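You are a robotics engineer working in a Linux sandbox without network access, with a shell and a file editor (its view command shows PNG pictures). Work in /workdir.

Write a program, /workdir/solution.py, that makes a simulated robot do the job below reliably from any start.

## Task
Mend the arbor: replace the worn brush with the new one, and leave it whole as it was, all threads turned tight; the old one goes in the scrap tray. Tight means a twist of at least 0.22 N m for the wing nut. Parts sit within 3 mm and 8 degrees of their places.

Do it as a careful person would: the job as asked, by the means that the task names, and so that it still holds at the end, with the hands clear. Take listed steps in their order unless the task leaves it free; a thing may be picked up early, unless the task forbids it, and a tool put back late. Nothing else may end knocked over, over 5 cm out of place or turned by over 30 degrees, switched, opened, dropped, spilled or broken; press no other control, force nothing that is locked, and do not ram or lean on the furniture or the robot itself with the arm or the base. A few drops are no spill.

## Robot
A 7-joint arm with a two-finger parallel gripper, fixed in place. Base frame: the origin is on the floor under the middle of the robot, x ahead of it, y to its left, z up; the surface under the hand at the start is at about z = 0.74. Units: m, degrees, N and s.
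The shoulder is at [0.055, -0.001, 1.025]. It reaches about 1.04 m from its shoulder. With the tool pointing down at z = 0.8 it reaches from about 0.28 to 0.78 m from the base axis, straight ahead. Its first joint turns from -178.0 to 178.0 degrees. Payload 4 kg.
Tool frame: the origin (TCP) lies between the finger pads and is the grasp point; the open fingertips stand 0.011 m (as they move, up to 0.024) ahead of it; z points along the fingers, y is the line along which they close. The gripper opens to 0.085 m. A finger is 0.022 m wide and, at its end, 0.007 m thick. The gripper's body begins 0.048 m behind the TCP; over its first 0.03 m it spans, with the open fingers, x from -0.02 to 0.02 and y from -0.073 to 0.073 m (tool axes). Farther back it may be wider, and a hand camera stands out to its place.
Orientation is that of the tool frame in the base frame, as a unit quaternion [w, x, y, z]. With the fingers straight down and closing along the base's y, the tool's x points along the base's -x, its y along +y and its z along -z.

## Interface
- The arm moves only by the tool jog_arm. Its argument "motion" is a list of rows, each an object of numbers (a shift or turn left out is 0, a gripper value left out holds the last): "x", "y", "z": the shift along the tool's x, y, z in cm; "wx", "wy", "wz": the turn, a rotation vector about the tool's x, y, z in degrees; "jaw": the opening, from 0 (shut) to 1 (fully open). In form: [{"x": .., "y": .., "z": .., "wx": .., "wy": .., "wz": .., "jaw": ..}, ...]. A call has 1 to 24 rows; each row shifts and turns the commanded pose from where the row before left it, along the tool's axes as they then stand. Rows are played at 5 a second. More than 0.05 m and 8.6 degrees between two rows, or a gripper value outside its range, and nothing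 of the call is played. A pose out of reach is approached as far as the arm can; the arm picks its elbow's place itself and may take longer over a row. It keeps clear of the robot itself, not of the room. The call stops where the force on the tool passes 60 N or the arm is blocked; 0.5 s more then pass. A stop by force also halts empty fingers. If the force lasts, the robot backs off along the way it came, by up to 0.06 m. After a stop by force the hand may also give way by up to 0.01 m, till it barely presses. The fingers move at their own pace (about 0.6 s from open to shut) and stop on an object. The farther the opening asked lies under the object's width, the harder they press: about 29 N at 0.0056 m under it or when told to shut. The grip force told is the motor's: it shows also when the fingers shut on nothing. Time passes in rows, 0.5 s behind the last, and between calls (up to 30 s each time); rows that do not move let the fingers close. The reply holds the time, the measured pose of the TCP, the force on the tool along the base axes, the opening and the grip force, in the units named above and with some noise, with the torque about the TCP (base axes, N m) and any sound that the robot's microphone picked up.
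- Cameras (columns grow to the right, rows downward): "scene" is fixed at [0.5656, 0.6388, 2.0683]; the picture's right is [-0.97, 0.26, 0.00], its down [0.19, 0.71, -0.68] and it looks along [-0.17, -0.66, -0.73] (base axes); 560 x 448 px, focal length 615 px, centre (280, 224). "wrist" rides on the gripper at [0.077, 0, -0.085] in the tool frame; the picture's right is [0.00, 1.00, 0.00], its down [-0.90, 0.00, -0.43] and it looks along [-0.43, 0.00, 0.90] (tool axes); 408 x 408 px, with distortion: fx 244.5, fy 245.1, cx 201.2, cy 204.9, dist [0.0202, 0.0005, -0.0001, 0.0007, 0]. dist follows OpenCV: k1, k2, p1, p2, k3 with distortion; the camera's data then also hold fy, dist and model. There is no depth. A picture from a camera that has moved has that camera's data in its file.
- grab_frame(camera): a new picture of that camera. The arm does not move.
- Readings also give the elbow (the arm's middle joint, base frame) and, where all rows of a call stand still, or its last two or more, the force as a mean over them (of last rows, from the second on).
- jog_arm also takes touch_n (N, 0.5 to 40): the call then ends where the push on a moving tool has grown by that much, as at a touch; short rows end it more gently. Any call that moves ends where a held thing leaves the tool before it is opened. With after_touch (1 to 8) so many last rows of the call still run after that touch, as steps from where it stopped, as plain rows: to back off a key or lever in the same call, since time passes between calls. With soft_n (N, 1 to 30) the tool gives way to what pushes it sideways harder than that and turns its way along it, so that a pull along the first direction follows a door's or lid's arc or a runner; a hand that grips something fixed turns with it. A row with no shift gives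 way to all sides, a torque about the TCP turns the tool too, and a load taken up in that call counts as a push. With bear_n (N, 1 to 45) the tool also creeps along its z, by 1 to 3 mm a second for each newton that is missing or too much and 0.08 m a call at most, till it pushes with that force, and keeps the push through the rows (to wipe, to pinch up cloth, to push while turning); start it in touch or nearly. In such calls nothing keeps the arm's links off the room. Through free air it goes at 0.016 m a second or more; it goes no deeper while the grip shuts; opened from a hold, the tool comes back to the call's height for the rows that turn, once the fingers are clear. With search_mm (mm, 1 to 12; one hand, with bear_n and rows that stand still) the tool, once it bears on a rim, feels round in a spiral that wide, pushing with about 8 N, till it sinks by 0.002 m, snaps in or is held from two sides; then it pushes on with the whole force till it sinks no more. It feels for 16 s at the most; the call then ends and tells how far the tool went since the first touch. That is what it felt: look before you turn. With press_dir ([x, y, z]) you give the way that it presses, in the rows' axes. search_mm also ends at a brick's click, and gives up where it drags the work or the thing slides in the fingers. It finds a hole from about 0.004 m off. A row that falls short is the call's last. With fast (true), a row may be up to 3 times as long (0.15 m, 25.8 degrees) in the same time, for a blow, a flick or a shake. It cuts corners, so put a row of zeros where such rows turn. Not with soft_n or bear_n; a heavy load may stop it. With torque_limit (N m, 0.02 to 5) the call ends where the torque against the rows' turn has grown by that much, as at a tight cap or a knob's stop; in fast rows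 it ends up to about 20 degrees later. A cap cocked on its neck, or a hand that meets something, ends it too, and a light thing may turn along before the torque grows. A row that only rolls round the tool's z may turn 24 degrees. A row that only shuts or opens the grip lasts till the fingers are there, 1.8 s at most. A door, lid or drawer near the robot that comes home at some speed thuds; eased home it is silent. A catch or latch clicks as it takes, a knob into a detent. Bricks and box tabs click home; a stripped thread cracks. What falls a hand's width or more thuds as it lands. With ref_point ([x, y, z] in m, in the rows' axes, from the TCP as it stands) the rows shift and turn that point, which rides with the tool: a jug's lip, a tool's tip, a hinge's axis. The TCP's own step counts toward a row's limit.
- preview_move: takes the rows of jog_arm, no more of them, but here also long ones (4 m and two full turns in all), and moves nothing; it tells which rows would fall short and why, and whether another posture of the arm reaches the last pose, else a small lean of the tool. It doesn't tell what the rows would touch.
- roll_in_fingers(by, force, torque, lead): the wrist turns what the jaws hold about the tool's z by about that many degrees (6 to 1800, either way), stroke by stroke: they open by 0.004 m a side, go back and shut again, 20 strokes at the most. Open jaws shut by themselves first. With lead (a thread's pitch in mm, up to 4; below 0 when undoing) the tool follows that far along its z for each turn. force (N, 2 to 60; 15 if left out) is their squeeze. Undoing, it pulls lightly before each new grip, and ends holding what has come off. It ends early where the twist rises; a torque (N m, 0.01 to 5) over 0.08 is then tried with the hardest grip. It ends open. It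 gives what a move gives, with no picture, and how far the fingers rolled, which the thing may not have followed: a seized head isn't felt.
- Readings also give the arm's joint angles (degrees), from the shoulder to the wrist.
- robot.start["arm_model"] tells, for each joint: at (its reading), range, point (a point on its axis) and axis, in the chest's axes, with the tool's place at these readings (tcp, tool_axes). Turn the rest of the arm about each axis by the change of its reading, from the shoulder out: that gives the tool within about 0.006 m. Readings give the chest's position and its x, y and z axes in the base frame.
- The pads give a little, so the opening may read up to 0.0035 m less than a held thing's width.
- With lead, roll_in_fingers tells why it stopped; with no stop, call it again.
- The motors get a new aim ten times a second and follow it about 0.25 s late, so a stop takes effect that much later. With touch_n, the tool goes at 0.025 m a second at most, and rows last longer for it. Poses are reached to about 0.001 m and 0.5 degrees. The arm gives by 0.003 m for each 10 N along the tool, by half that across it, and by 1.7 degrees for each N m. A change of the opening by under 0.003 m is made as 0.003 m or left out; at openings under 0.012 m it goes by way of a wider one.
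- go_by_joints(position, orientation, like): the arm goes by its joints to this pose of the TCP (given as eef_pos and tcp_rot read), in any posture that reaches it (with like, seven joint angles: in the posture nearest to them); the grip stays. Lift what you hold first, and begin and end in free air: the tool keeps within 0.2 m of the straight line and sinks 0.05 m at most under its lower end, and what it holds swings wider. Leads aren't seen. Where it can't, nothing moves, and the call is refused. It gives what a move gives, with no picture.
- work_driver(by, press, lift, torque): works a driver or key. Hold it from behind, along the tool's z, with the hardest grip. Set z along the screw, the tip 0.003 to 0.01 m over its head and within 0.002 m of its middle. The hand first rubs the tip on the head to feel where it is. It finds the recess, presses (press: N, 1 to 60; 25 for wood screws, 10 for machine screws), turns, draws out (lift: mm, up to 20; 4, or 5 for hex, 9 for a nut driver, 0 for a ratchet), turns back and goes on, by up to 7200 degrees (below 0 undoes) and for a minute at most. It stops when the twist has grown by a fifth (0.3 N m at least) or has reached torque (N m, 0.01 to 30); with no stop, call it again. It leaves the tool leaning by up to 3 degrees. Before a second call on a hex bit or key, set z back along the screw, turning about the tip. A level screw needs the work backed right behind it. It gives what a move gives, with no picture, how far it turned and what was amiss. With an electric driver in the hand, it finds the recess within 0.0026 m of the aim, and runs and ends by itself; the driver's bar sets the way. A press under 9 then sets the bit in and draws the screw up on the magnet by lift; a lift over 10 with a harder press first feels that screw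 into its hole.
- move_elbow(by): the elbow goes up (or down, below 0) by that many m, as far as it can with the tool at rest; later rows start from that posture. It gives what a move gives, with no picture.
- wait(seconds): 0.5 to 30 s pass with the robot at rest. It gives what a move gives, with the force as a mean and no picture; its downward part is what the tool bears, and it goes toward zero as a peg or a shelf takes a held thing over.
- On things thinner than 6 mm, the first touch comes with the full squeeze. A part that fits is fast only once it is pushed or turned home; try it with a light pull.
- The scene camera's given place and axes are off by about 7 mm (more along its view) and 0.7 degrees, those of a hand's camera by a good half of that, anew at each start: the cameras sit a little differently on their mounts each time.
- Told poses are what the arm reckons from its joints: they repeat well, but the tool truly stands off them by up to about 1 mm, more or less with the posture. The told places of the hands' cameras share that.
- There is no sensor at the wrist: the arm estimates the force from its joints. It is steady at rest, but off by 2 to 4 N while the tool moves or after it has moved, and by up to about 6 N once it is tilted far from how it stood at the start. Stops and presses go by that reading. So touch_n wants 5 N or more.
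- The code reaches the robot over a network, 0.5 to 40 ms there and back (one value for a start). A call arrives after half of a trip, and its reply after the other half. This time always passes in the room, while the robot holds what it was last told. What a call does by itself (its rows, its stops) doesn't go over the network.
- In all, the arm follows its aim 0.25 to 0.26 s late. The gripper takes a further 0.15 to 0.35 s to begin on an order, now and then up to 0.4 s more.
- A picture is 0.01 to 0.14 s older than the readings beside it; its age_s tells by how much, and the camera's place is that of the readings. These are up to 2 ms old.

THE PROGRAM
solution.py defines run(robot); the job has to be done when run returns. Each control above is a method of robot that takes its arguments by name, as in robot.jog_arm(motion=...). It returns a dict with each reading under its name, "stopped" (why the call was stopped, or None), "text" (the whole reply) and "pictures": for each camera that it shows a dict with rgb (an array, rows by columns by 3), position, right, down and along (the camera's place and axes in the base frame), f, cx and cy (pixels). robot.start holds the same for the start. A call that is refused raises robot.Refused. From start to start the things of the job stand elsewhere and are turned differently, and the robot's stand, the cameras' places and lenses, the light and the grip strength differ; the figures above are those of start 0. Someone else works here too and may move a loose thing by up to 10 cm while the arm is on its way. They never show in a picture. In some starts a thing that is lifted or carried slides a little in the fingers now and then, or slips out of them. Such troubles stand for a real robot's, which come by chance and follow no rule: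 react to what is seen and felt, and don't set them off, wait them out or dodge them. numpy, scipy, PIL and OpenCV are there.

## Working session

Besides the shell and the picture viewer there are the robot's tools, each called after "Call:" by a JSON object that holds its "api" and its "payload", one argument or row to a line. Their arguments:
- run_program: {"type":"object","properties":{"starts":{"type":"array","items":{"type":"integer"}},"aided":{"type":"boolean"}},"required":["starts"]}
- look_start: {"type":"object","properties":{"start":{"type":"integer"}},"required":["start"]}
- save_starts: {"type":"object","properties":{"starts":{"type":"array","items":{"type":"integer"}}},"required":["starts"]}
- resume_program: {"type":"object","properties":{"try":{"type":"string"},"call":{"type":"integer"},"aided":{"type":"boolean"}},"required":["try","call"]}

Start 0 reads:
time_s: 0.0
eef_pos: [0.1567, -0.406, 1.0673]
tcp_rot: [0.0, 0.001, 1.0, 0.0]
force: [-0.1, 0.2, 0.0]
wrist_torque: [-0.03, 0.01, 0.01]
gripper_width: 0.0851
grasp_force: 0.0
joint angles: [-75.7, 14.8, 1.4, 85.2, -0.4, 80.0, -102.9]
elbow: [0.0811, -0.106, 1.432]
chest position: [-0.0, 0.0, 1.025]
chest axes: [[1.0, -0.0002, 0.0], [0.0002, 1.0, 0.0], [0.0, 0.0, 1.0]]
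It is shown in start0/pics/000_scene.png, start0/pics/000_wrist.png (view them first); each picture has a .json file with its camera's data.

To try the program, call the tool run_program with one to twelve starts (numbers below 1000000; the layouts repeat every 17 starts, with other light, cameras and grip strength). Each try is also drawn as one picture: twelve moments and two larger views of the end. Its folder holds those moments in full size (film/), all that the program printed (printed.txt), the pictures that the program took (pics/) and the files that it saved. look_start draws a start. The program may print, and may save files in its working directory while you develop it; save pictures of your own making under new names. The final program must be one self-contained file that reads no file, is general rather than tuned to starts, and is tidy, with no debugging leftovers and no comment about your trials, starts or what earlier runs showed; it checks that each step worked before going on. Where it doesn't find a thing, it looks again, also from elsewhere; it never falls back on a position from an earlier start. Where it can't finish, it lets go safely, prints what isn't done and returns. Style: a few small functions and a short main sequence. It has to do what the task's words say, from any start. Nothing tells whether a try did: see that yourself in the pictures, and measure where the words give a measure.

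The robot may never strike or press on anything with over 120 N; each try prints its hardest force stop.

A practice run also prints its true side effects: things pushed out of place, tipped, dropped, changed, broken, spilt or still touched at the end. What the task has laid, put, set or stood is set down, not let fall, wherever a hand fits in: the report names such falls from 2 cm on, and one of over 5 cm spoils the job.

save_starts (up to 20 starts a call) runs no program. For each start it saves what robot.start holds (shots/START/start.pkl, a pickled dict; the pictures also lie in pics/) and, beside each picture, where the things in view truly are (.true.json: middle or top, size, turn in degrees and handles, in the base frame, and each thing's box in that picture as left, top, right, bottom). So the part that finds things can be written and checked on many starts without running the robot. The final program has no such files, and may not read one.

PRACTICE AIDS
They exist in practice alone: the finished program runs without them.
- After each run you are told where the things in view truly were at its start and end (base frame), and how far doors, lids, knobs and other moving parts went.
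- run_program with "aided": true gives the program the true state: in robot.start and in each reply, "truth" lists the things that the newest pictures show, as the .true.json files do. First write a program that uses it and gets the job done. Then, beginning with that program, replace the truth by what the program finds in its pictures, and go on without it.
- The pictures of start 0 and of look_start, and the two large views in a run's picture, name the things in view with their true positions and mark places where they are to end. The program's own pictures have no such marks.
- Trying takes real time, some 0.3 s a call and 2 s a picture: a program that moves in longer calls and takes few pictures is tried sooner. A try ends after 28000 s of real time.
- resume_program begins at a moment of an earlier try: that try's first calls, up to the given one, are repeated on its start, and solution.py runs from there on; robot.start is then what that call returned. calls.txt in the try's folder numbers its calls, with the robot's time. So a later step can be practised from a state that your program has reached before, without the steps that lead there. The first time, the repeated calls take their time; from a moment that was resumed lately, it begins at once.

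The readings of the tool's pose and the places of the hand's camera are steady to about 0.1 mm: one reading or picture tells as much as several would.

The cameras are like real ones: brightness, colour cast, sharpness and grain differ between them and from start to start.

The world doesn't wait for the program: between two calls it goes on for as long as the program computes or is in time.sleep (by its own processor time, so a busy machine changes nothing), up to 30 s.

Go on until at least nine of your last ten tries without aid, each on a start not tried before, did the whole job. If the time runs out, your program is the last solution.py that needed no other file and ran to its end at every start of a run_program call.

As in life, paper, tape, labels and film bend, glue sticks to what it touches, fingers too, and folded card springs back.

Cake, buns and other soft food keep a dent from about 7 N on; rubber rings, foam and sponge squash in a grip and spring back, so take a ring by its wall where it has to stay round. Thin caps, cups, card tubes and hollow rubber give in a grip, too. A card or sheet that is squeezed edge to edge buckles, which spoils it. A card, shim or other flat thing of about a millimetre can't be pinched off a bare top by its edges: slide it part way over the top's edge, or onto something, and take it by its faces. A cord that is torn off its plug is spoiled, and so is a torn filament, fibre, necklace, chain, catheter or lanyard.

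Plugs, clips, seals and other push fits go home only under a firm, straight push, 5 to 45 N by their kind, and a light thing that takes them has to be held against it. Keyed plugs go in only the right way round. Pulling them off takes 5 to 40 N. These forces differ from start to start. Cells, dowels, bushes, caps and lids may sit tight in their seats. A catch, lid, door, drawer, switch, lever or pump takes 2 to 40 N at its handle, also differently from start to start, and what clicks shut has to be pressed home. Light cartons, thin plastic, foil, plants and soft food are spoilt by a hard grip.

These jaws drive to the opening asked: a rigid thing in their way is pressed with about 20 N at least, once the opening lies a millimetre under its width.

```bash
cd /workdir; ls -laR . | head -50; cat start0/pics/*.json; nproc; free -g; python3 -V
```

```text
.:
total 16
drwxr-xr-x  4 agent agent 4096 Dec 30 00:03 .
drwxr-xr-x 22 root  root  4096 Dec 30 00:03 ..
drwxr-xr-x  2 agent agent 4096 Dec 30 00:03 pics
drwxr-xr-x  3 agent agent 4096 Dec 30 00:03 start0

./pics:
total 8
drwxr-xr-x 2 agent agent 4096 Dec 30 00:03 .
drwxr-xr-x 4 agent agent 4096 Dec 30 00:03 ..

./start0:
total 12
drwxr-xr-x 3 agent agent 4096 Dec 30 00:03 .
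drwxr-xr-x 4 agent agent 4096 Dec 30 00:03 ..
drwxr-xr-x 2 agent agent 4096 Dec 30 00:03 pics

./start0/pics:
total 652
drwxr-xr-x 2 agent agent   4096 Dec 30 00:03 .
drwxr-xr-x 3 agent agent   4096 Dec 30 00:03 ..
-rw-r--r-- 1 agent agent    197 Jan  1  1970 000_scene.json
-rw-r--r-- 1 agent agent 412362 Jan  1  1970 000_scene.png
-rw-r--r-- 1 agent agent    274 Jan  1  1970 000_wrist.json
-rw-r--r-- 1 agent agent 233526 Jan  1  1970 000_wrist.png
{"position": [0.5656, 0.6388, 2.0683], "right": [-0.9667, 0.2559, 0.0], "down": [0.1869, 0.706, -0.6831], "along": [-0.1748, -0.6604, -0.7303], "f": 615.4, "cx": 280.0, "cy": 224.0, "age_s": 0.046}{"position": [0.0803, -0.4064, 1.152], "right": [-0.0001, 1.0, 0.0004], "down": [0.9029, -0.0001, 0.4298], "along": [0.4298, 0.0004, -0.9029], "f": 244.5, "cx": 201.2, "cy": 204.9, "fy": 245.1, "dist": [0.0202, 0.0005, -0.0001, 0.0007, 0], "model": "radial", "age_s": 0.015}2
               total        used        free      shared  buff/cache   available
Mem:               3           0           3           0           0           3
Swap:              0           0           0
Python 3.13.15
```

View /workdir/start0/pics/000_scene.png

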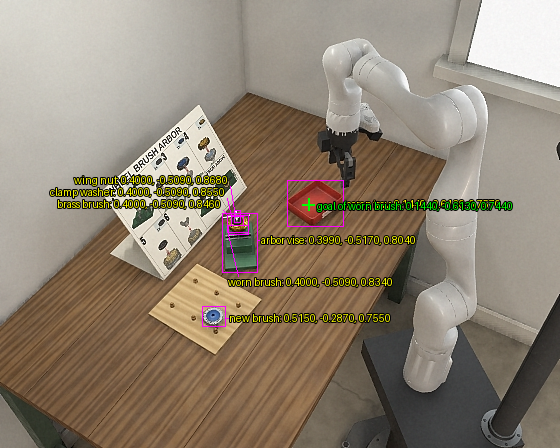

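View /workdir/start0/pics/000_wrist.png

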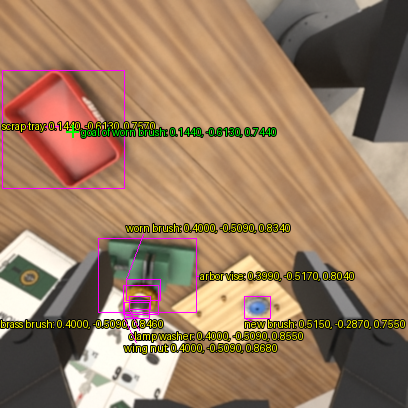

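Call:
{"api": "save_starts", "payload": {
  "starts": [0,1,2,3,4,5,6,7,8,9,10,11,12,13,14,15,16]
}}

```text
shots/0: start.pkl, pics/000_scene.true.json, pics/000_wrist.true.json
shots/1: start.pkl, pics/000_scene.true.json, pics/000_wrist.true.json
shots/2: start.pkl, pics/000_scene.true.json, pics/000_wrist.true.json
shots/3: start.pkl, pics/000_scene.true.json, pics/000_wrist.true.json
shots/4: start.pkl, pics/000_scene.true.json, pics/000_wrist.true.json
shots/5: start.pkl, pics/000_scene.true.json, pics/000_wrist.true.json
shots/6: start.pkl, pics/000_scene.true.json, pics/000_wrist.true.json
shots/7: start.pkl, pics/000_scene.true.json, pics/000_wrist.true.json
shots/8: start.pkl, pics/000_scene.true.json, pics/000_wrist.true.json
shots/9: start.pkl, pics/000_scene.true.json, pics/000_wrist.true.json
shots/10: start.pkl, pics/000_scene.true.json, pics/000_wrist.true.json
shots/11: start.pkl, pics/000_scene.true.json, pics/000_wrist.true.json
shots/12: start.pkl, pics/000_scene.true.json, pics/000_wrist.true.json
shots/13: start.pkl, pics/000_scene.true.json, pics/000_wrist.true.json
shots/14: start.pkl, pics/000_scene.true.json, pics/000_wrist.true.json
shots/15: start.pkl, pics/000_scene.true.json, pics/000_wrist.true.json
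shots/16: start.pkl, pics/000_scene.true.json, pics/000_wrist.true.json
```

Call:
{"api": "look_start", "payload": {
  "start": 1
}}

```text
time_s: 0.0
eef_pos: [0.1812, -0.4228, 1.0814]
tcp_rot: [0.0, 0.001, 1.0, -0.001]
force: [0.0, 0.0, 0.0]
wrist_torque: [0.0, 0.01, 0.01]
gripper_width: 0.0853
grasp_force: 0.1
joint angles: [-58.8, 17.8, 22.0, 79.5, -6.6, 83.9, -99.5]
elbow: [0.1229, -0.1149, 1.4249]
chest position: [0.0001, 0.0, 1.0248]
chest axes: [[1.0, -0.0002, 0.0], [0.0002, 1.0, 0.0], [0.0, 0.0, 1.0]]
pictures: runs/002_start1/pics/000_scene.png, runs/002_start1/pics/000_wrist.png
```

```bash
cd /workdir; cat shots/0/pics/000_scene.true.json; echo; cat shots/0/pics/000_wrist.true.json; echo; ls shots/0/pics; python3 -c "
import pickle
d=pickle.load(open('shots/0/start.pkl','rb'))
for k,v in d.items():
    if k=='pictures':
        for c,p in v.items(): print(c,{a:(b if a!='rgb' else b.shape) for a,b in p.items()})
    else: print(k,v)
"
```

```text
{"time_s": 0.0, "things": [{"name": "arbor vise", "centre": [0.399, -0.517, 0.804], "size": [0.186, 0.09, 0.128], "yaw": -98.0, "tilt": 0, "foot_top_z": [0.74, 0.868], "box": [222, 213, 257, 272]}, {"name": "new brush", "centre": [0.515, -0.287, 0.755], "size": [0.058, 0.058, 0.012], "yaw": -153.0, "tilt": 0, "foot_top_z": [0.749, 0.761], "box": [202, 306, 225, 326]}, {"name": "brass brush", "centre": [0.4, -0.509, 0.846], "size": [0.058, 0.058, 0.012], "yaw": -98.0, "tilt": 0, "foot_top_z": [0.84, 0.852], "box": [227, 215, 248, 232]}, {"name": "clamp washer", "centre": [0.4, -0.509, 0.855], "size": [0.032, 0.032, 0.006], "yaw": -98.0, "tilt": 0, "foot_top_z": [0.852, 0.858], "box": [231, 216, 243, 225]}, {"name": "wing nut", "centre": [0.4, -0.509, 0.868], "size": [0.039, 0.016, 0.021], "yaw": -98.0, "tilt": 0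, "foot_top_z": [0.858, 0.878], "box": [234, 210, 240, 222]}, {"name": "worn brush", "centre": [0.4, -0.509, 0.834], "size": [0.058, 0.058, 0.012], "yaw": -98.0, "tilt": 0, "foot_top_z": [0.828, 0.84], "box": [228, 225, 248, 234]}, {"name": "scrap tray", "top": [0.144, -0.613, 0.744], "size": [0.128, 0.098], "yaw": -150.0}, {"name": "scrap tray", "centre": [0.144, -0.613, 0.757], "size": [0.14, 0.11, 0.035], "yaw": -150.0, "tilt": 0, "foot_top_z": [0.74, 0.775], "box": [287, 180, 343, 226]}]}
{"time_s": 0.0, "things": [{"name": "arbor vise", "centre": [0.399, -0.517, 0.804], "size": [0.186, 0.09, 0.128], "yaw": -98.0, "tilt": 0, "foot_top_z": [0.74, 0.868], "box": [98, 238, 196, 312]}, {"name": "new brush", "centre": [0.515, -0.287, 0.755], "size": [0.058, 0.058, 0.012], "yaw": -153.0, "tilt": 0, "foot_top_z": [0.749, 0.761], "box": [244, 296, 270, 318]}, {"name": "brass brush", "centre": [0.4, -0.509, 0.846], "size": [0.058, 0.058, 0.012], "yaw": -98.0, "tilt": 0, "foot_top_z": [0.84, 0.852], "box": [123, 285, 158, 314]}, {"name": "clamp washer", "centre": [0.4, -0.509, 0.855], "size": [0.032, 0.032, 0.006], "yaw": -98.0, "tilt": 0, "foot_top_z": [0.852, 0.858], "box": [129, 296, 150, 309]}, {"name": "wing nut", "centre": [0.4, -0.509, 0.868], "size": [0.039, 0.016, 0.021], "yaw": -98.0, "tilt": 0, "foot_top_z": [0.858, 0.878], "box": [124, 302, 149, 318]}, {"name": "worn brush", "centre": [0.4, -0.509, 0.834], "size": [0.058, 0.058, 0.012], "yaw": -98.0, "tilt": 0, "foot_top_z": [0.828, 0.84], "box": [126, 279, 160, 300]}, {"name": "scrap tray", "top": [0.144, -0.613, 0.744], "size": [0.128, 0.098], "yaw": -150.0}, {"name": "scrap tray", "centre": [0.144, -0.613, 0.757], "size": [0.14, 0.11, 0.035], "yaw": -150.0, "tilt": 0, "foot_top_z": [0.74, 0.775], "box": [2, 70,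 124, 188]}]}
000_scene.json
000_scene.png
000_scene.true.json
000_wrist.json
000_wrist.png
000_wrist.true.json
stopped None
text time_s: 0.0
eef_pos: [0.1567, -0.406, 1.0673]
tcp_rot: [0.0, 0.001, 1.0, 0.0]
force: [-0.1, 0.2, 0.0]
wrist_torque: [-0.03, 0.01, 0.01]
gripper_width: 0.0851
grasp_force: 0.0
joint angles: [-75.7, 14.8, 1.4, 85.2, -0.4, 80.0, -102.9]
elbow: [0.0811, -0.106, 1.432]
chest position: [-0.0, 0.0, 1.025]
chest axes: [[1.0, -0.0002, 0.0], [0.0002, 1.0, 0.0], [0.0, 0.0, 1.0]]
time_s 0.0
eef_pos [0.1567, -0.406, 1.0673]
tcp_rot [0.0, 0.001, 1.0, 0.0]
force [-0.1, 0.2, 0.0]
wrist_torque [-0.03, 0.01, 0.01]
gripper_width 0.0851
grasp_force 0.0
joint angles [-75.7, 14.8, 1.4, 85.2, -0.4, 80.0, -102.9]
elbow [0.0811, -0.106, 1.432]
chest position [-0.0, 0.0, 1.025]
chest axes [[1.0, -0.0002, 0.0], [0.0002, 1.0, 0.0], [0.0, 0.0, 1.0]]
scene {'position': array([0.5656, 0.6388, 2.0683]), 'right': array([-0.9667,  0.2559,  0.    ]), 'down': array([ 0.1869,  0.706 , -0.6831]), 'along': array([-0.1748, -0.6604, -0.7303]), 'f': 615.4, 'cx': 280.0, 'cy': 224.0, 'age_s': 0.046, 'rgb': (448, 560, 3)}
wrist {'position': array([ 0.0803, -0.4064,  1.152 ]), 'right': array([-1.e-04,  1.e+00,  4.e-04]), 'down': array([ 9.029e-01, -1.000e-04,  4.298e-01]), 'along': array([ 4.298e-01,  4.000e-04, -9.029e-01]), 'f': 244.5, 'cx': 201.2, 'cy': 204.9, 'fy': 245.1, 'dist': array([ 0.0202,  0.0005, -0.0001,  0.0007,  0.    ]), 'model': 'radial', 'age_s': 0.015, 'rgb': (408, 408, 3)}
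arm_model {'at': [-75.69, 14.79, 1.4, 85.21, -0.37, 79.98, -102.94], 'range': [[-175.0, 175.0], [-126.0, 126.0], [-175.0, 175.0], [2.0, 145.0], [-175.0, 175.0], [-117.0, 117.0], [-175.0, 175.0]], 'point': [[0.06, 0.0, -0.1284], [0.0548, -0.0013, 0.0], [0.0619, -0.055, 0.2034], [0.0814, -0.1056, 0.4068], [0.1334, -0.3042, 0.3705], [0.1568, -0.4059, 0.3521], [0.157, -0.4059, 0.1847]], 'axis': [[0.0, 0.0, 1.0], [0.969, 0.2471, 0.0], [-0.0631, 0.2474, -0.9669], [0.9746, 0.2241, -0.0062], [-0.2196, 0.96, 0.1737], [0.9748, 0.223, 0.0002], [-0.0002, 0.0002, 1.0]], 'slides': [False, False, False, False, False, False, False], 'tcp': [0.157, -0.4059, 0.0426], 'tool_axes': [[-1.0, 0.001, -0.0002], [0.001, 1.0, -0.0002], [0.0002, -0.0002, -1.0]]}
```

View /workdir/runs/002_start1/pics/000_scene.png

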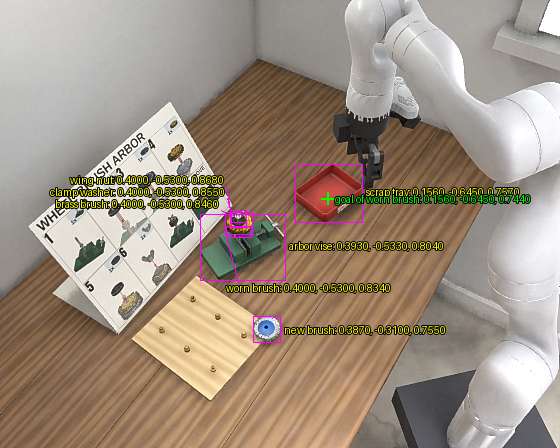

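```bash
cd /workdir; cat > ov.py <<'E'
import json,pickle,numpy as np,cv2
for s in range(17):
    d=pickle.load(open(f'shots/{s}/start.pkl','rb'))
    t=json.load(open(f'shots/{s}/pics/000_scene.true.json'))
    print('START',s,d['eef_pos'],d['tcp_rot'],d['joint angles'],d['scene']['position'] if 'scene' in d else d['pictures']['scene']['position'])
    for x in t['things']:
        if 'centre' in x: print('   ',x['name'],x['centre'],x['size'],x['yaw'],x['foot_top_z'])
ims=[];ws=[]
for s in range(17):
    d=pickle.load(open(f'shots/{s}/start.pkl','rb'))
    P=d.get('pictures',d)
    a=P['scene']['rgb'].copy();cv2.putText(a,str(s),(5,25),0,1,(255,0,0),2);ims.append(a)
    a=P['wrist']['rgb'].copy();cv2.putText(a,str(s),(5,25),0,1,(255,0,0),2);ws.append(a)
ims.append(ims[0]*0);ws.append(ws[0]*0)
for k in range(2):
    cv2.imwrite(f'ov_scene{k}.png',np.vstack([np.hstack(ims[9*k+3*r:9*k+3*r+3]) for r in range(3)])[...,::-1])
    cv2.imwrite(f'ov_wrist{k}.png',np.vstack([np.hstack(ws[9*k+3*r:9*k+3*r+3]) for r in range(3)])[...,::-1])
E
python3 ov.py
```

```text
START 0 [0.1567, -0.406, 1.0673] [0.0, 0.001, 1.0, 0.0] [-75.7, 14.8, 1.4, 85.2, -0.4, 80.0, -102.9] [0.5656 0.6388 2.0683]
    arbor vise [0.399, -0.517, 0.804] [0.186, 0.09, 0.128] -98.0 [0.74, 0.868]
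    new brush [0.515, -0.287, 0.755] [0.058, 0.058, 0.012] -153.0 [0.749, 0.761]
    brass brush [0.4, -0.509, 0.846] [0.058, 0.058, 0.012] -98.0 [0.84, 0.852]
    clamp washer [0.4, -0.509, 0.855] [0.032, 0.032, 0.006] -98.0 [0.852, 0.858]
    wing nut [0.4, -0.509, 0.868] [0.039, 0.016, 0.021] -98.0 [0.858, 0.878]
    worn brush [0.4, -0.509, 0.834] [0.058, 0.058, 0.012] -98.0 [0.828, 0.84]
    scrap tray [0.144, -0.613, 0.757] [0.14, 0.11, 0.035] -150.0 [0.74, 0.775]
START 1 [0.1812, -0.4228, 1.0814] [0.0, 0.001, 1.0, -0.001] [-58.8, 17.8, 22.0, 79.5, -6.6, 83.9, -99.5] [0.4997 0.3102 1.8782]
    arbor vise [0.393, -0.533, 0.804] [0.186, 0.09, 0.128] -160.0 [0.74, 0.868]
    new brush [0.387, -0.31, 0.755] [0.058, 0.058, 0.012] 11.0 [0.749, 0.761]
    brass brush [0.4, -0.53, 0.846] [0.058, 0.058, 0.012] -160.0 [0.84, 0.852]
    clamp washer [0.4, -0.53, 0.855] [0.032, 0.032, 0.006] -160.0 [0.852, 0.858]
    wing nut [0.4, -0.53, 0.868] [0.039, 0.016, 0.021] -160.0 [0.858, 0.878]
    worn brush [0.4, -0.53, 0.834] [0.058, 0.058, 0.012] -160.0 [0.828, 0.84]
    scrap tray [0.156, -0.645, 0.757] [0.14, 0.11, 0.035] -150.0 [0.74, 0.775]
START 2 [0.2188, -0.4043, 1.0901] [0.0, 0.0, 1.0, 0.0] [-53.3, 17.0, 21.8, 79.0, -6.2, 85.2, -105.3] [0.6261 0.4108 1.7988]
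    arbor vise [0.198, -0.373, 0.804] [0.186, 0.09, 0.128] -106.0 [0.74, 0.868]
    new brush [0.505, -0.269, 0.755] [0.058, 0.058, 0.012] 93.0 [0.749, 0.761]
    brass brush [0.2, -0.365, 0.846] [0.058, 0.058, 0.012] -106.0 [0.84, 0.852]
    clamp washer [0.2, -0.365, 0.855] [0.032, 0.032, 0.006] -106.0 [0.852, 0.858]
    wing nut [0.2, -0.365, 0.868] [0.039, 0.016, 0.021] -106.0 [0.858, 0.878]
    worn brush [0.2, -0.365, 0.834] [0.058, 0.058, 0.012] -106.0 [0.828, 0.84]
    scrap tray [0.26, -0.555, 0.757] [0.14, 0.11, 0.035] -118.0 [0.74, 0.775]
START 3 [0.3831, -0.254, 1.0929] [0.0, 0.0, 1.0, 0.0] [-24.1, 13.5, 18.8, 82.8, -4.3, 84.4, -137.2] [0.549  0.1792 1.3596]
    arbor vise [0.255, -0.451, 0.804] [0.186, 0.09, 0.128] -127.0 [0.74, 0.868]
    new brush [0.46, -0.326, 0.755] [0.058, 0.058, 0.012] 102.0 [0.749, 0.761]
    brass brush [0.26, -0.445, 0.846] [0.058, 0.058, 0.012] -127.0 [0.84, 0.852]
    clamp washer [0.26, -0.445, 0.855] [0.032, 0.032, 0.006] -127.0 [0.852, 0.858]
    wing nut [0.26, -0.445, 0.868] [0.039, 0.016, 0.021] -127.0 [0.858, 0.878]
    worn brush [0.26, -0.445, 0.834] [0.058, 0.058, 0.012] -127.0 [0.828, 0.84]
    peg board [0.496, -0.349, 0.752] [0.2, 0.22, 0.024] -131.0 [0.74, 0.764]
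START 4 [0.1127, -0.3593, 1.123] [0.0, 0.0, 1.0, 0.0] [-81.6, 6.7, 0.3, 85.2, 0.0, 88.2, -98.0] [-0.1779 -0.649   1.6038]
    arbor vise [0.272, -0.406, 0.804] [0.186, 0.09, 0.128] -145.0 [0.74, 0.868]
    new brush [0.559, -0.298, 0.755] [0.058, 0.058, 0.012] 40.0 [0.749, 0.761]
    brass brush [0.279, -0.401, 0.846] [0.058, 0.058, 0.012] -145.0 [0.84, 0.852]
    clamp washer [0.279, -0.401, 0.855] [0.032, 0.032, 0.006] -145.0 [0.852, 0.858]
    wing nut [0.279, -0.401, 0.868] [0.039, 0.016, 0.021] -145.0 [0.858, 0.878]
    worn brush [0.279, -0.401, 0.834] [0.058, 0.058, 0.012] -145.0 [0.828, 0.84]
START 5 [0.3767, -0.0076, 1.1569] [0.001, 0.0, 1.0, 0.0] [-116.2, -28.4, -70.2, 84.4, -27.6, 104.2, -138.9] [0.188  0.5233 1.3622]
    arbor vise [0.723, -0.05, 0.804] [0.186, 0.09, 0.128] -103.0 [0.74, 0.868]
    new brush [0.762, 0.202, 0.755] [0.058, 0.058, 0.012] 151.0 [0.749, 0.761]
    brass brush [0.725, -0.043, 0.846] [0.058, 0.058, 0.012] -103.0 [0.84, 0.852]
    clamp washer [0.725, -0.043, 0.855] [0.032, 0.032, 0.006] -103.0 [0.852, 0.858]
    wing nut [0.725, -0.043, 0.868] [0.039, 0.016, 0.021] -103.0 [0.858, 0.878]
    worn brush [0.725, -0.043, 0.834] [0.058, 0.058, 0.012] -103.0 [0.828, 0.84]
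START 6 [0.3397, 0.3088, 1.0626] [0.0, -0.004, 1.0, -0.003] [47.2, 15.0, -0.7, 85.8, 0.3, 79.4, 132.5] [ 0.1385 -0.4908  1.5764]
    arbor vise [0.575, -0.037, 0.804] [0.186, 0.09, 0.128] -67.0 [0.74, 0.868]
    new brush [0.508, 0.2, 0.755] [0.058, 0.058, 0.012] -42.0 [0.749, 0.761]
    brass brush [0.572, -0.03, 0.846] [0.058, 0.058, 0.012] -67.0 [0.84, 0.852]
    clamp washer [0.572, -0.03, 0.855] [0.032, 0.032, 0.006] -67.0 [0.852, 0.858]
    wing nut [0.572, -0.03, 0.868] [0.039, 0.016, 0.021] -67.0 [0.858, 0.878]
    worn brush [0.572, -0.03, 0.834] [0.058, 0.058, 0.012] -67.0 [0.828, 0.84]
    peg board [0.547, 0.2, 0.752] [0.2, 0.22, 0.024] -94.0 [0.74, 0.764]
START 7 [0.4052, -0.2171, 1.1574] [0.0, 0.001, 1.0, -0.001] [-17.2, 13.1, 20.7, 71.6, -4.5, 96.1, -143.2] [0.5188 0.1711 1.4686]
    arbor vise [0.371, -0.5, 0.804] [0.186, 0.09, 0.128] -175.0 [0.74, 0.868]
    new brush [0.562, -0.319, 0.755] [0.058, 0.058, 0.012] 79.0 [0.749, 0.761]
    brass brush [0.379, -0.499, 0.846] [0.058, 0.058, 0.012] -175.0 [0.84, 0.852]
    clamp washer [0.379, -0.499, 0.855] [0.032, 0.032, 0.006] -175.0 [0.852, 0.858]
    wing nut [0.379, -0.499, 0.868] [0.039, 0.016, 0.021] -175.0 [0.858, 0.878]
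    worn brush [0.379, -0.499, 0.834] [0.058, 0.058, 0.012] -175.0 [0.828, 0.84]
    peg board [0.552, -0.304, 0.752] [0.2, 0.22, 0.024] -122.0 [0.74, 0.764]
START 8 [0.1597, -0.3407, 1.16] [0.0, 0.0, 1.0, 0.0] [-56.7, 5.4, 19.7, 80.1, -1.8, 94.8, -103.8] [0.409  0.3183 1.8777]
    arbor vise [0.43, -0.413, 0.804] [0.186, 0.09, 0.128] -121.0 [0.74, 0.868]
    new brush [0.625, -0.245, 0.755] [0.058, 0.058, 0.012] 127.0 [0.749, 0.761]
    brass brush [0.435, -0.406, 0.846] [0.058, 0.058, 0.012] -121.0 [0.84, 0.852]
    clamp washer [0.435, -0.406, 0.855] [0.032, 0.032, 0.006] -121.0 [0.852, 0.858]
    wing nut [0.435, -0.406, 0.868] [0.039, 0.016, 0.021] -121.0 [0.858, 0.878]
    worn brush [0.435, -0.406, 0.834] [0.058, 0.058, 0.012] -121.0 [0.828, 0.84]
START 9 [0.3864, -0.249, 1.1603] [0.0, 0.0, 1.0, 0.0] [-25.4, 13.4, 16.9, 70.4, -3.9, 96.7, -138.6] [-0.2812 -0.5781  1.4578]
    arbor vise [0.408, -0.539, 0.804] [0.186, 0.09, 0.128] -146.0 [0.74, 0.868]
    new brush [0.601, -0.397, 0.755] [0.058, 0.058, 0.012] -158.0 [0.749, 0.761]
    brass brush [0.415, -0.534, 0.846] [0.058, 0.058, 0.012] -146.0 [0.84, 0.852]
    clamp washer [0.415, -0.534, 0.855] [0.032, 0.032, 0.006] -146.0 [0.852, 0.858]
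    wing nut [0.415, -0.534, 0.868] [0.039, 0.016, 0.021] -146.0 [0.858, 0.878]
    worn brush [0.415, -0.534, 0.834] [0.058, 0.058, 0.012] -146.0 [0.828, 0.84]
START 10 [0.1026, -0.3617, 1.1074] [0.0, 0.0, 1.0, 0.0] [-83.4, 7.0, 0.1, 87.7, 0.0, 85.4, -96.5] [0.3559 0.1669 1.5943]
    arbor vise [0.482, -0.406, 0.804] [0.186, 0.09, 0.128] -91.0 [0.74, 0.868]
    new brush [0.704, -0.272, 0.755] [0.058, 0.058, 0.012] 141.0 [0.749, 0.761]
    brass brush [0.482, -0.398, 0.846] [0.058, 0.058, 0.012] -91.0 [0.84, 0.852]
    clamp washer [0.482, -0.398, 0.855] [0.032, 0.032, 0.006] -91.0 [0.852, 0.858]
    wing nut [0.482, -0.398, 0.868] [0.039, 0.016, 0.021] -91.0 [0.858, 0.878]
    worn brush [0.482, -0.398, 0.834] [0.058, 0.058, 0.012] -91.0 [0.828, 0.84]
START 11 [0.4598, -0.0055, 1.0679] [0.0, 0.0, 1.0, 0.0] [53.9, 33.5, 92.8, 89.9, -33.5, 91.6, -141.7] [-0.2993 -0.3307  1.4053]
    arbor vise [0.436, -0.432, 0.804] [0.186, 0.09, 0.128] -110.0 [0.74, 0.868]
    new brush [0.533, -0.248, 0.755] [0.058, 0.058, 0.012] 121.0 [0.749, 0.761]
    brass brush [0.439, -0.425, 0.846] [0.058, 0.058, 0.012] -110.0 [0.84, 0.852]
    clamp washer [0.439, -0.425, 0.855] [0.032, 0.032, 0.006] -110.0 [0.852, 0.858]
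    wing nut [0.439, -0.425, 0.868] [0.039, 0.016, 0.021] -110.0 [0.858, 0.878]
    worn brush [0.439, -0.425, 0.834] [0.058, 0.058, 0.012] -110.0 [0.828, 0.84]
    peg board [0.604, -0.235, 0.752] [0.2, 0.22, 0.024] -144.0 [0.74, 0.764]
START 12 [0.1403, -0.4378, 1.0564] [0.0, 0.001, 1.0, 0.0] [-78.8, 18.8, 1.4, 81.7, -0.4, 79.5, -99.9] [0.451  0.3488 1.3912]
    arbor vise [0.52, -0.43, 0.804] [0.186, 0.09, 0.128] -98.0 [0.74, 0.868]
    new brush [0.675, -0.204, 0.757] [0.058, 0.058, 0.012] 85.0 [0.747, 0.768]
    brass brush [0.522, -0.422, 0.846] [0.058, 0.058, 0.012] -98.0 [0.84, 0.852]
    clamp washer [0.522, -0.422, 0.855] [0.032, 0.032, 0.006] -98.0 [0.852, 0.858]
    wing nut [0.522, -0.422, 0.868] [0.039, 0.016, 0.021] -98.0 [0.858, 0.878]
    worn brush [0.522, -0.422, 0.834] [0.058, 0.058, 0.012] -98.0 [0.828, 0.84]
    scrap tray [0.297, -0.49, 0.757] [0.14, 0.11, 0.035] -152.0 [0.74, 0.775]
START 13 [0.3436, 0.3051, 1.0642] [0.0, -0.001, 1.0, 0.0] [42.6, 15.0, -5.8, 85.6, 1.6, 79.4, 131.6] [-0.0146 -0.5041  1.3511]
    arbor vise [0.548, 0.011, 0.804] [0.186, 0.09, 0.128] -57.0 [0.74, 0.868]
    new brush [0.616, 0.224, 0.757] [0.058, 0.058, 0.012] -23.0 [0.747, 0.768]
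    brass brush [0.543, 0.018, 0.846] [0.058, 0.058, 0.012] -57.0 [0.84, 0.852]
    clamp washer [0.543, 0.018, 0.855] [0.032, 0.032, 0.006] -57.0 [0.852, 0.858]
    wing nut [0.543, 0.018, 0.868] [0.039, 0.016, 0.021] -57.0 [0.858, 0.878]
    worn brush [0.543, 0.018, 0.834] [0.058, 0.058, 0.012] -57.0 [0.828, 0.84]
    peg board [0.573, 0.263, 0.752] [0.2, 0.22, 0.024] -86.0 [0.74, 0.764]
START 14 [0.2532, -0.2779, 1.1576] [0.0, 0.0, 1.0, 0.0] [-54.5, 3.4, 1.0, 82.6, -0.1, 94.1, -124.5] [0.7349 0.5191 1.5391]
    arbor vise [0.523, -0.445, 0.804] [0.186, 0.09, 0.128] -105.0 [0.74, 0.868]
    new brush [0.599, -0.302, 0.757] [0.058, 0.058, 0.012] 64.0 [0.745, 0.769]
    brass brush [0.525, -0.437, 0.846] [0.058, 0.058, 0.012] -105.0 [0.84, 0.852]
    clamp washer [0.525, -0.437, 0.855] [0.032, 0.032, 0.006] -105.0 [0.852, 0.858]
    wing nut [0.525, -0.437, 0.868] [0.039, 0.016, 0.021] -105.0 [0.858, 0.878]
    worn brush [0.525, -0.437, 0.834] [0.058, 0.058, 0.012] -105.0 [0.828, 0.84]
START 15 [0.2223, -0.3035, 1.1211] [0.0, 0.0, 1.0, -0.001] [-61.1, 4.0, 1.1, 88.5, -0.1, 87.4, -117.8] [0.0688 0.3291 1.5091]
    arbor vise [0.384, -0.166, 0.804] [0.186, 0.09, 0.128] -25.0 [0.74, 0.868]
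    new brush [0.599, 0.006, 0.755] [0.058, 0.058, 0.012] 157.0 [0.749, 0.761]
    brass brush [0.376, -0.162, 0.846] [0.058, 0.058, 0.012] -25.0 [0.84, 0.852]
    clamp washer [0.376, -0.162, 0.855] [0.032, 0.032, 0.006] -25.0 [0.852, 0.858]
    wing nut [0.376, -0.162, 0.868] [0.039, 0.016, 0.021] -25.0 [0.858, 0.878]
    worn brush [0.376, -0.162, 0.834] [0.058, 0.058, 0.012] -25.0 [0.828, 0.84]
    scrap tray [0.469, -0.36, 0.757] [0.14, 0.11, 0.035] -86.0 [0.74, 0.775]
START 16 [-0.0411, -0.3739, 1.1467] [0.001, 0.0, 1.0, -0.002] [-93.5, 9.8, 15.0, 77.4, -2.7, 93.0, -71.9] [0.5323 0.0537 1.5696]
    arbor vise [0.394, -0.583, 0.804] [0.186, 0.09, 0.128] -174.0 [0.74, 0.868]
    new brush [0.56, -0.391, 0.755] [0.058, 0.058, 0.012] -125.0 [0.749, 0.761]
    brass brush [0.402, -0.582, 0.846] [0.058, 0.058, 0.012] -174.0 [0.84, 0.852]
    clamp washer [0.402, -0.582, 0.855] [0.032, 0.032, 0.006] -174.0 [0.852, 0.858]
    wing nut [0.402, -0.582, 0.868] [0.039, 0.016, 0.021] -174.0 [0.858, 0.878]
    worn brush [0.402, -0.582, 0.834] [0.058, 0.058, 0.012] -174.0 [0.828, 0.84]
```

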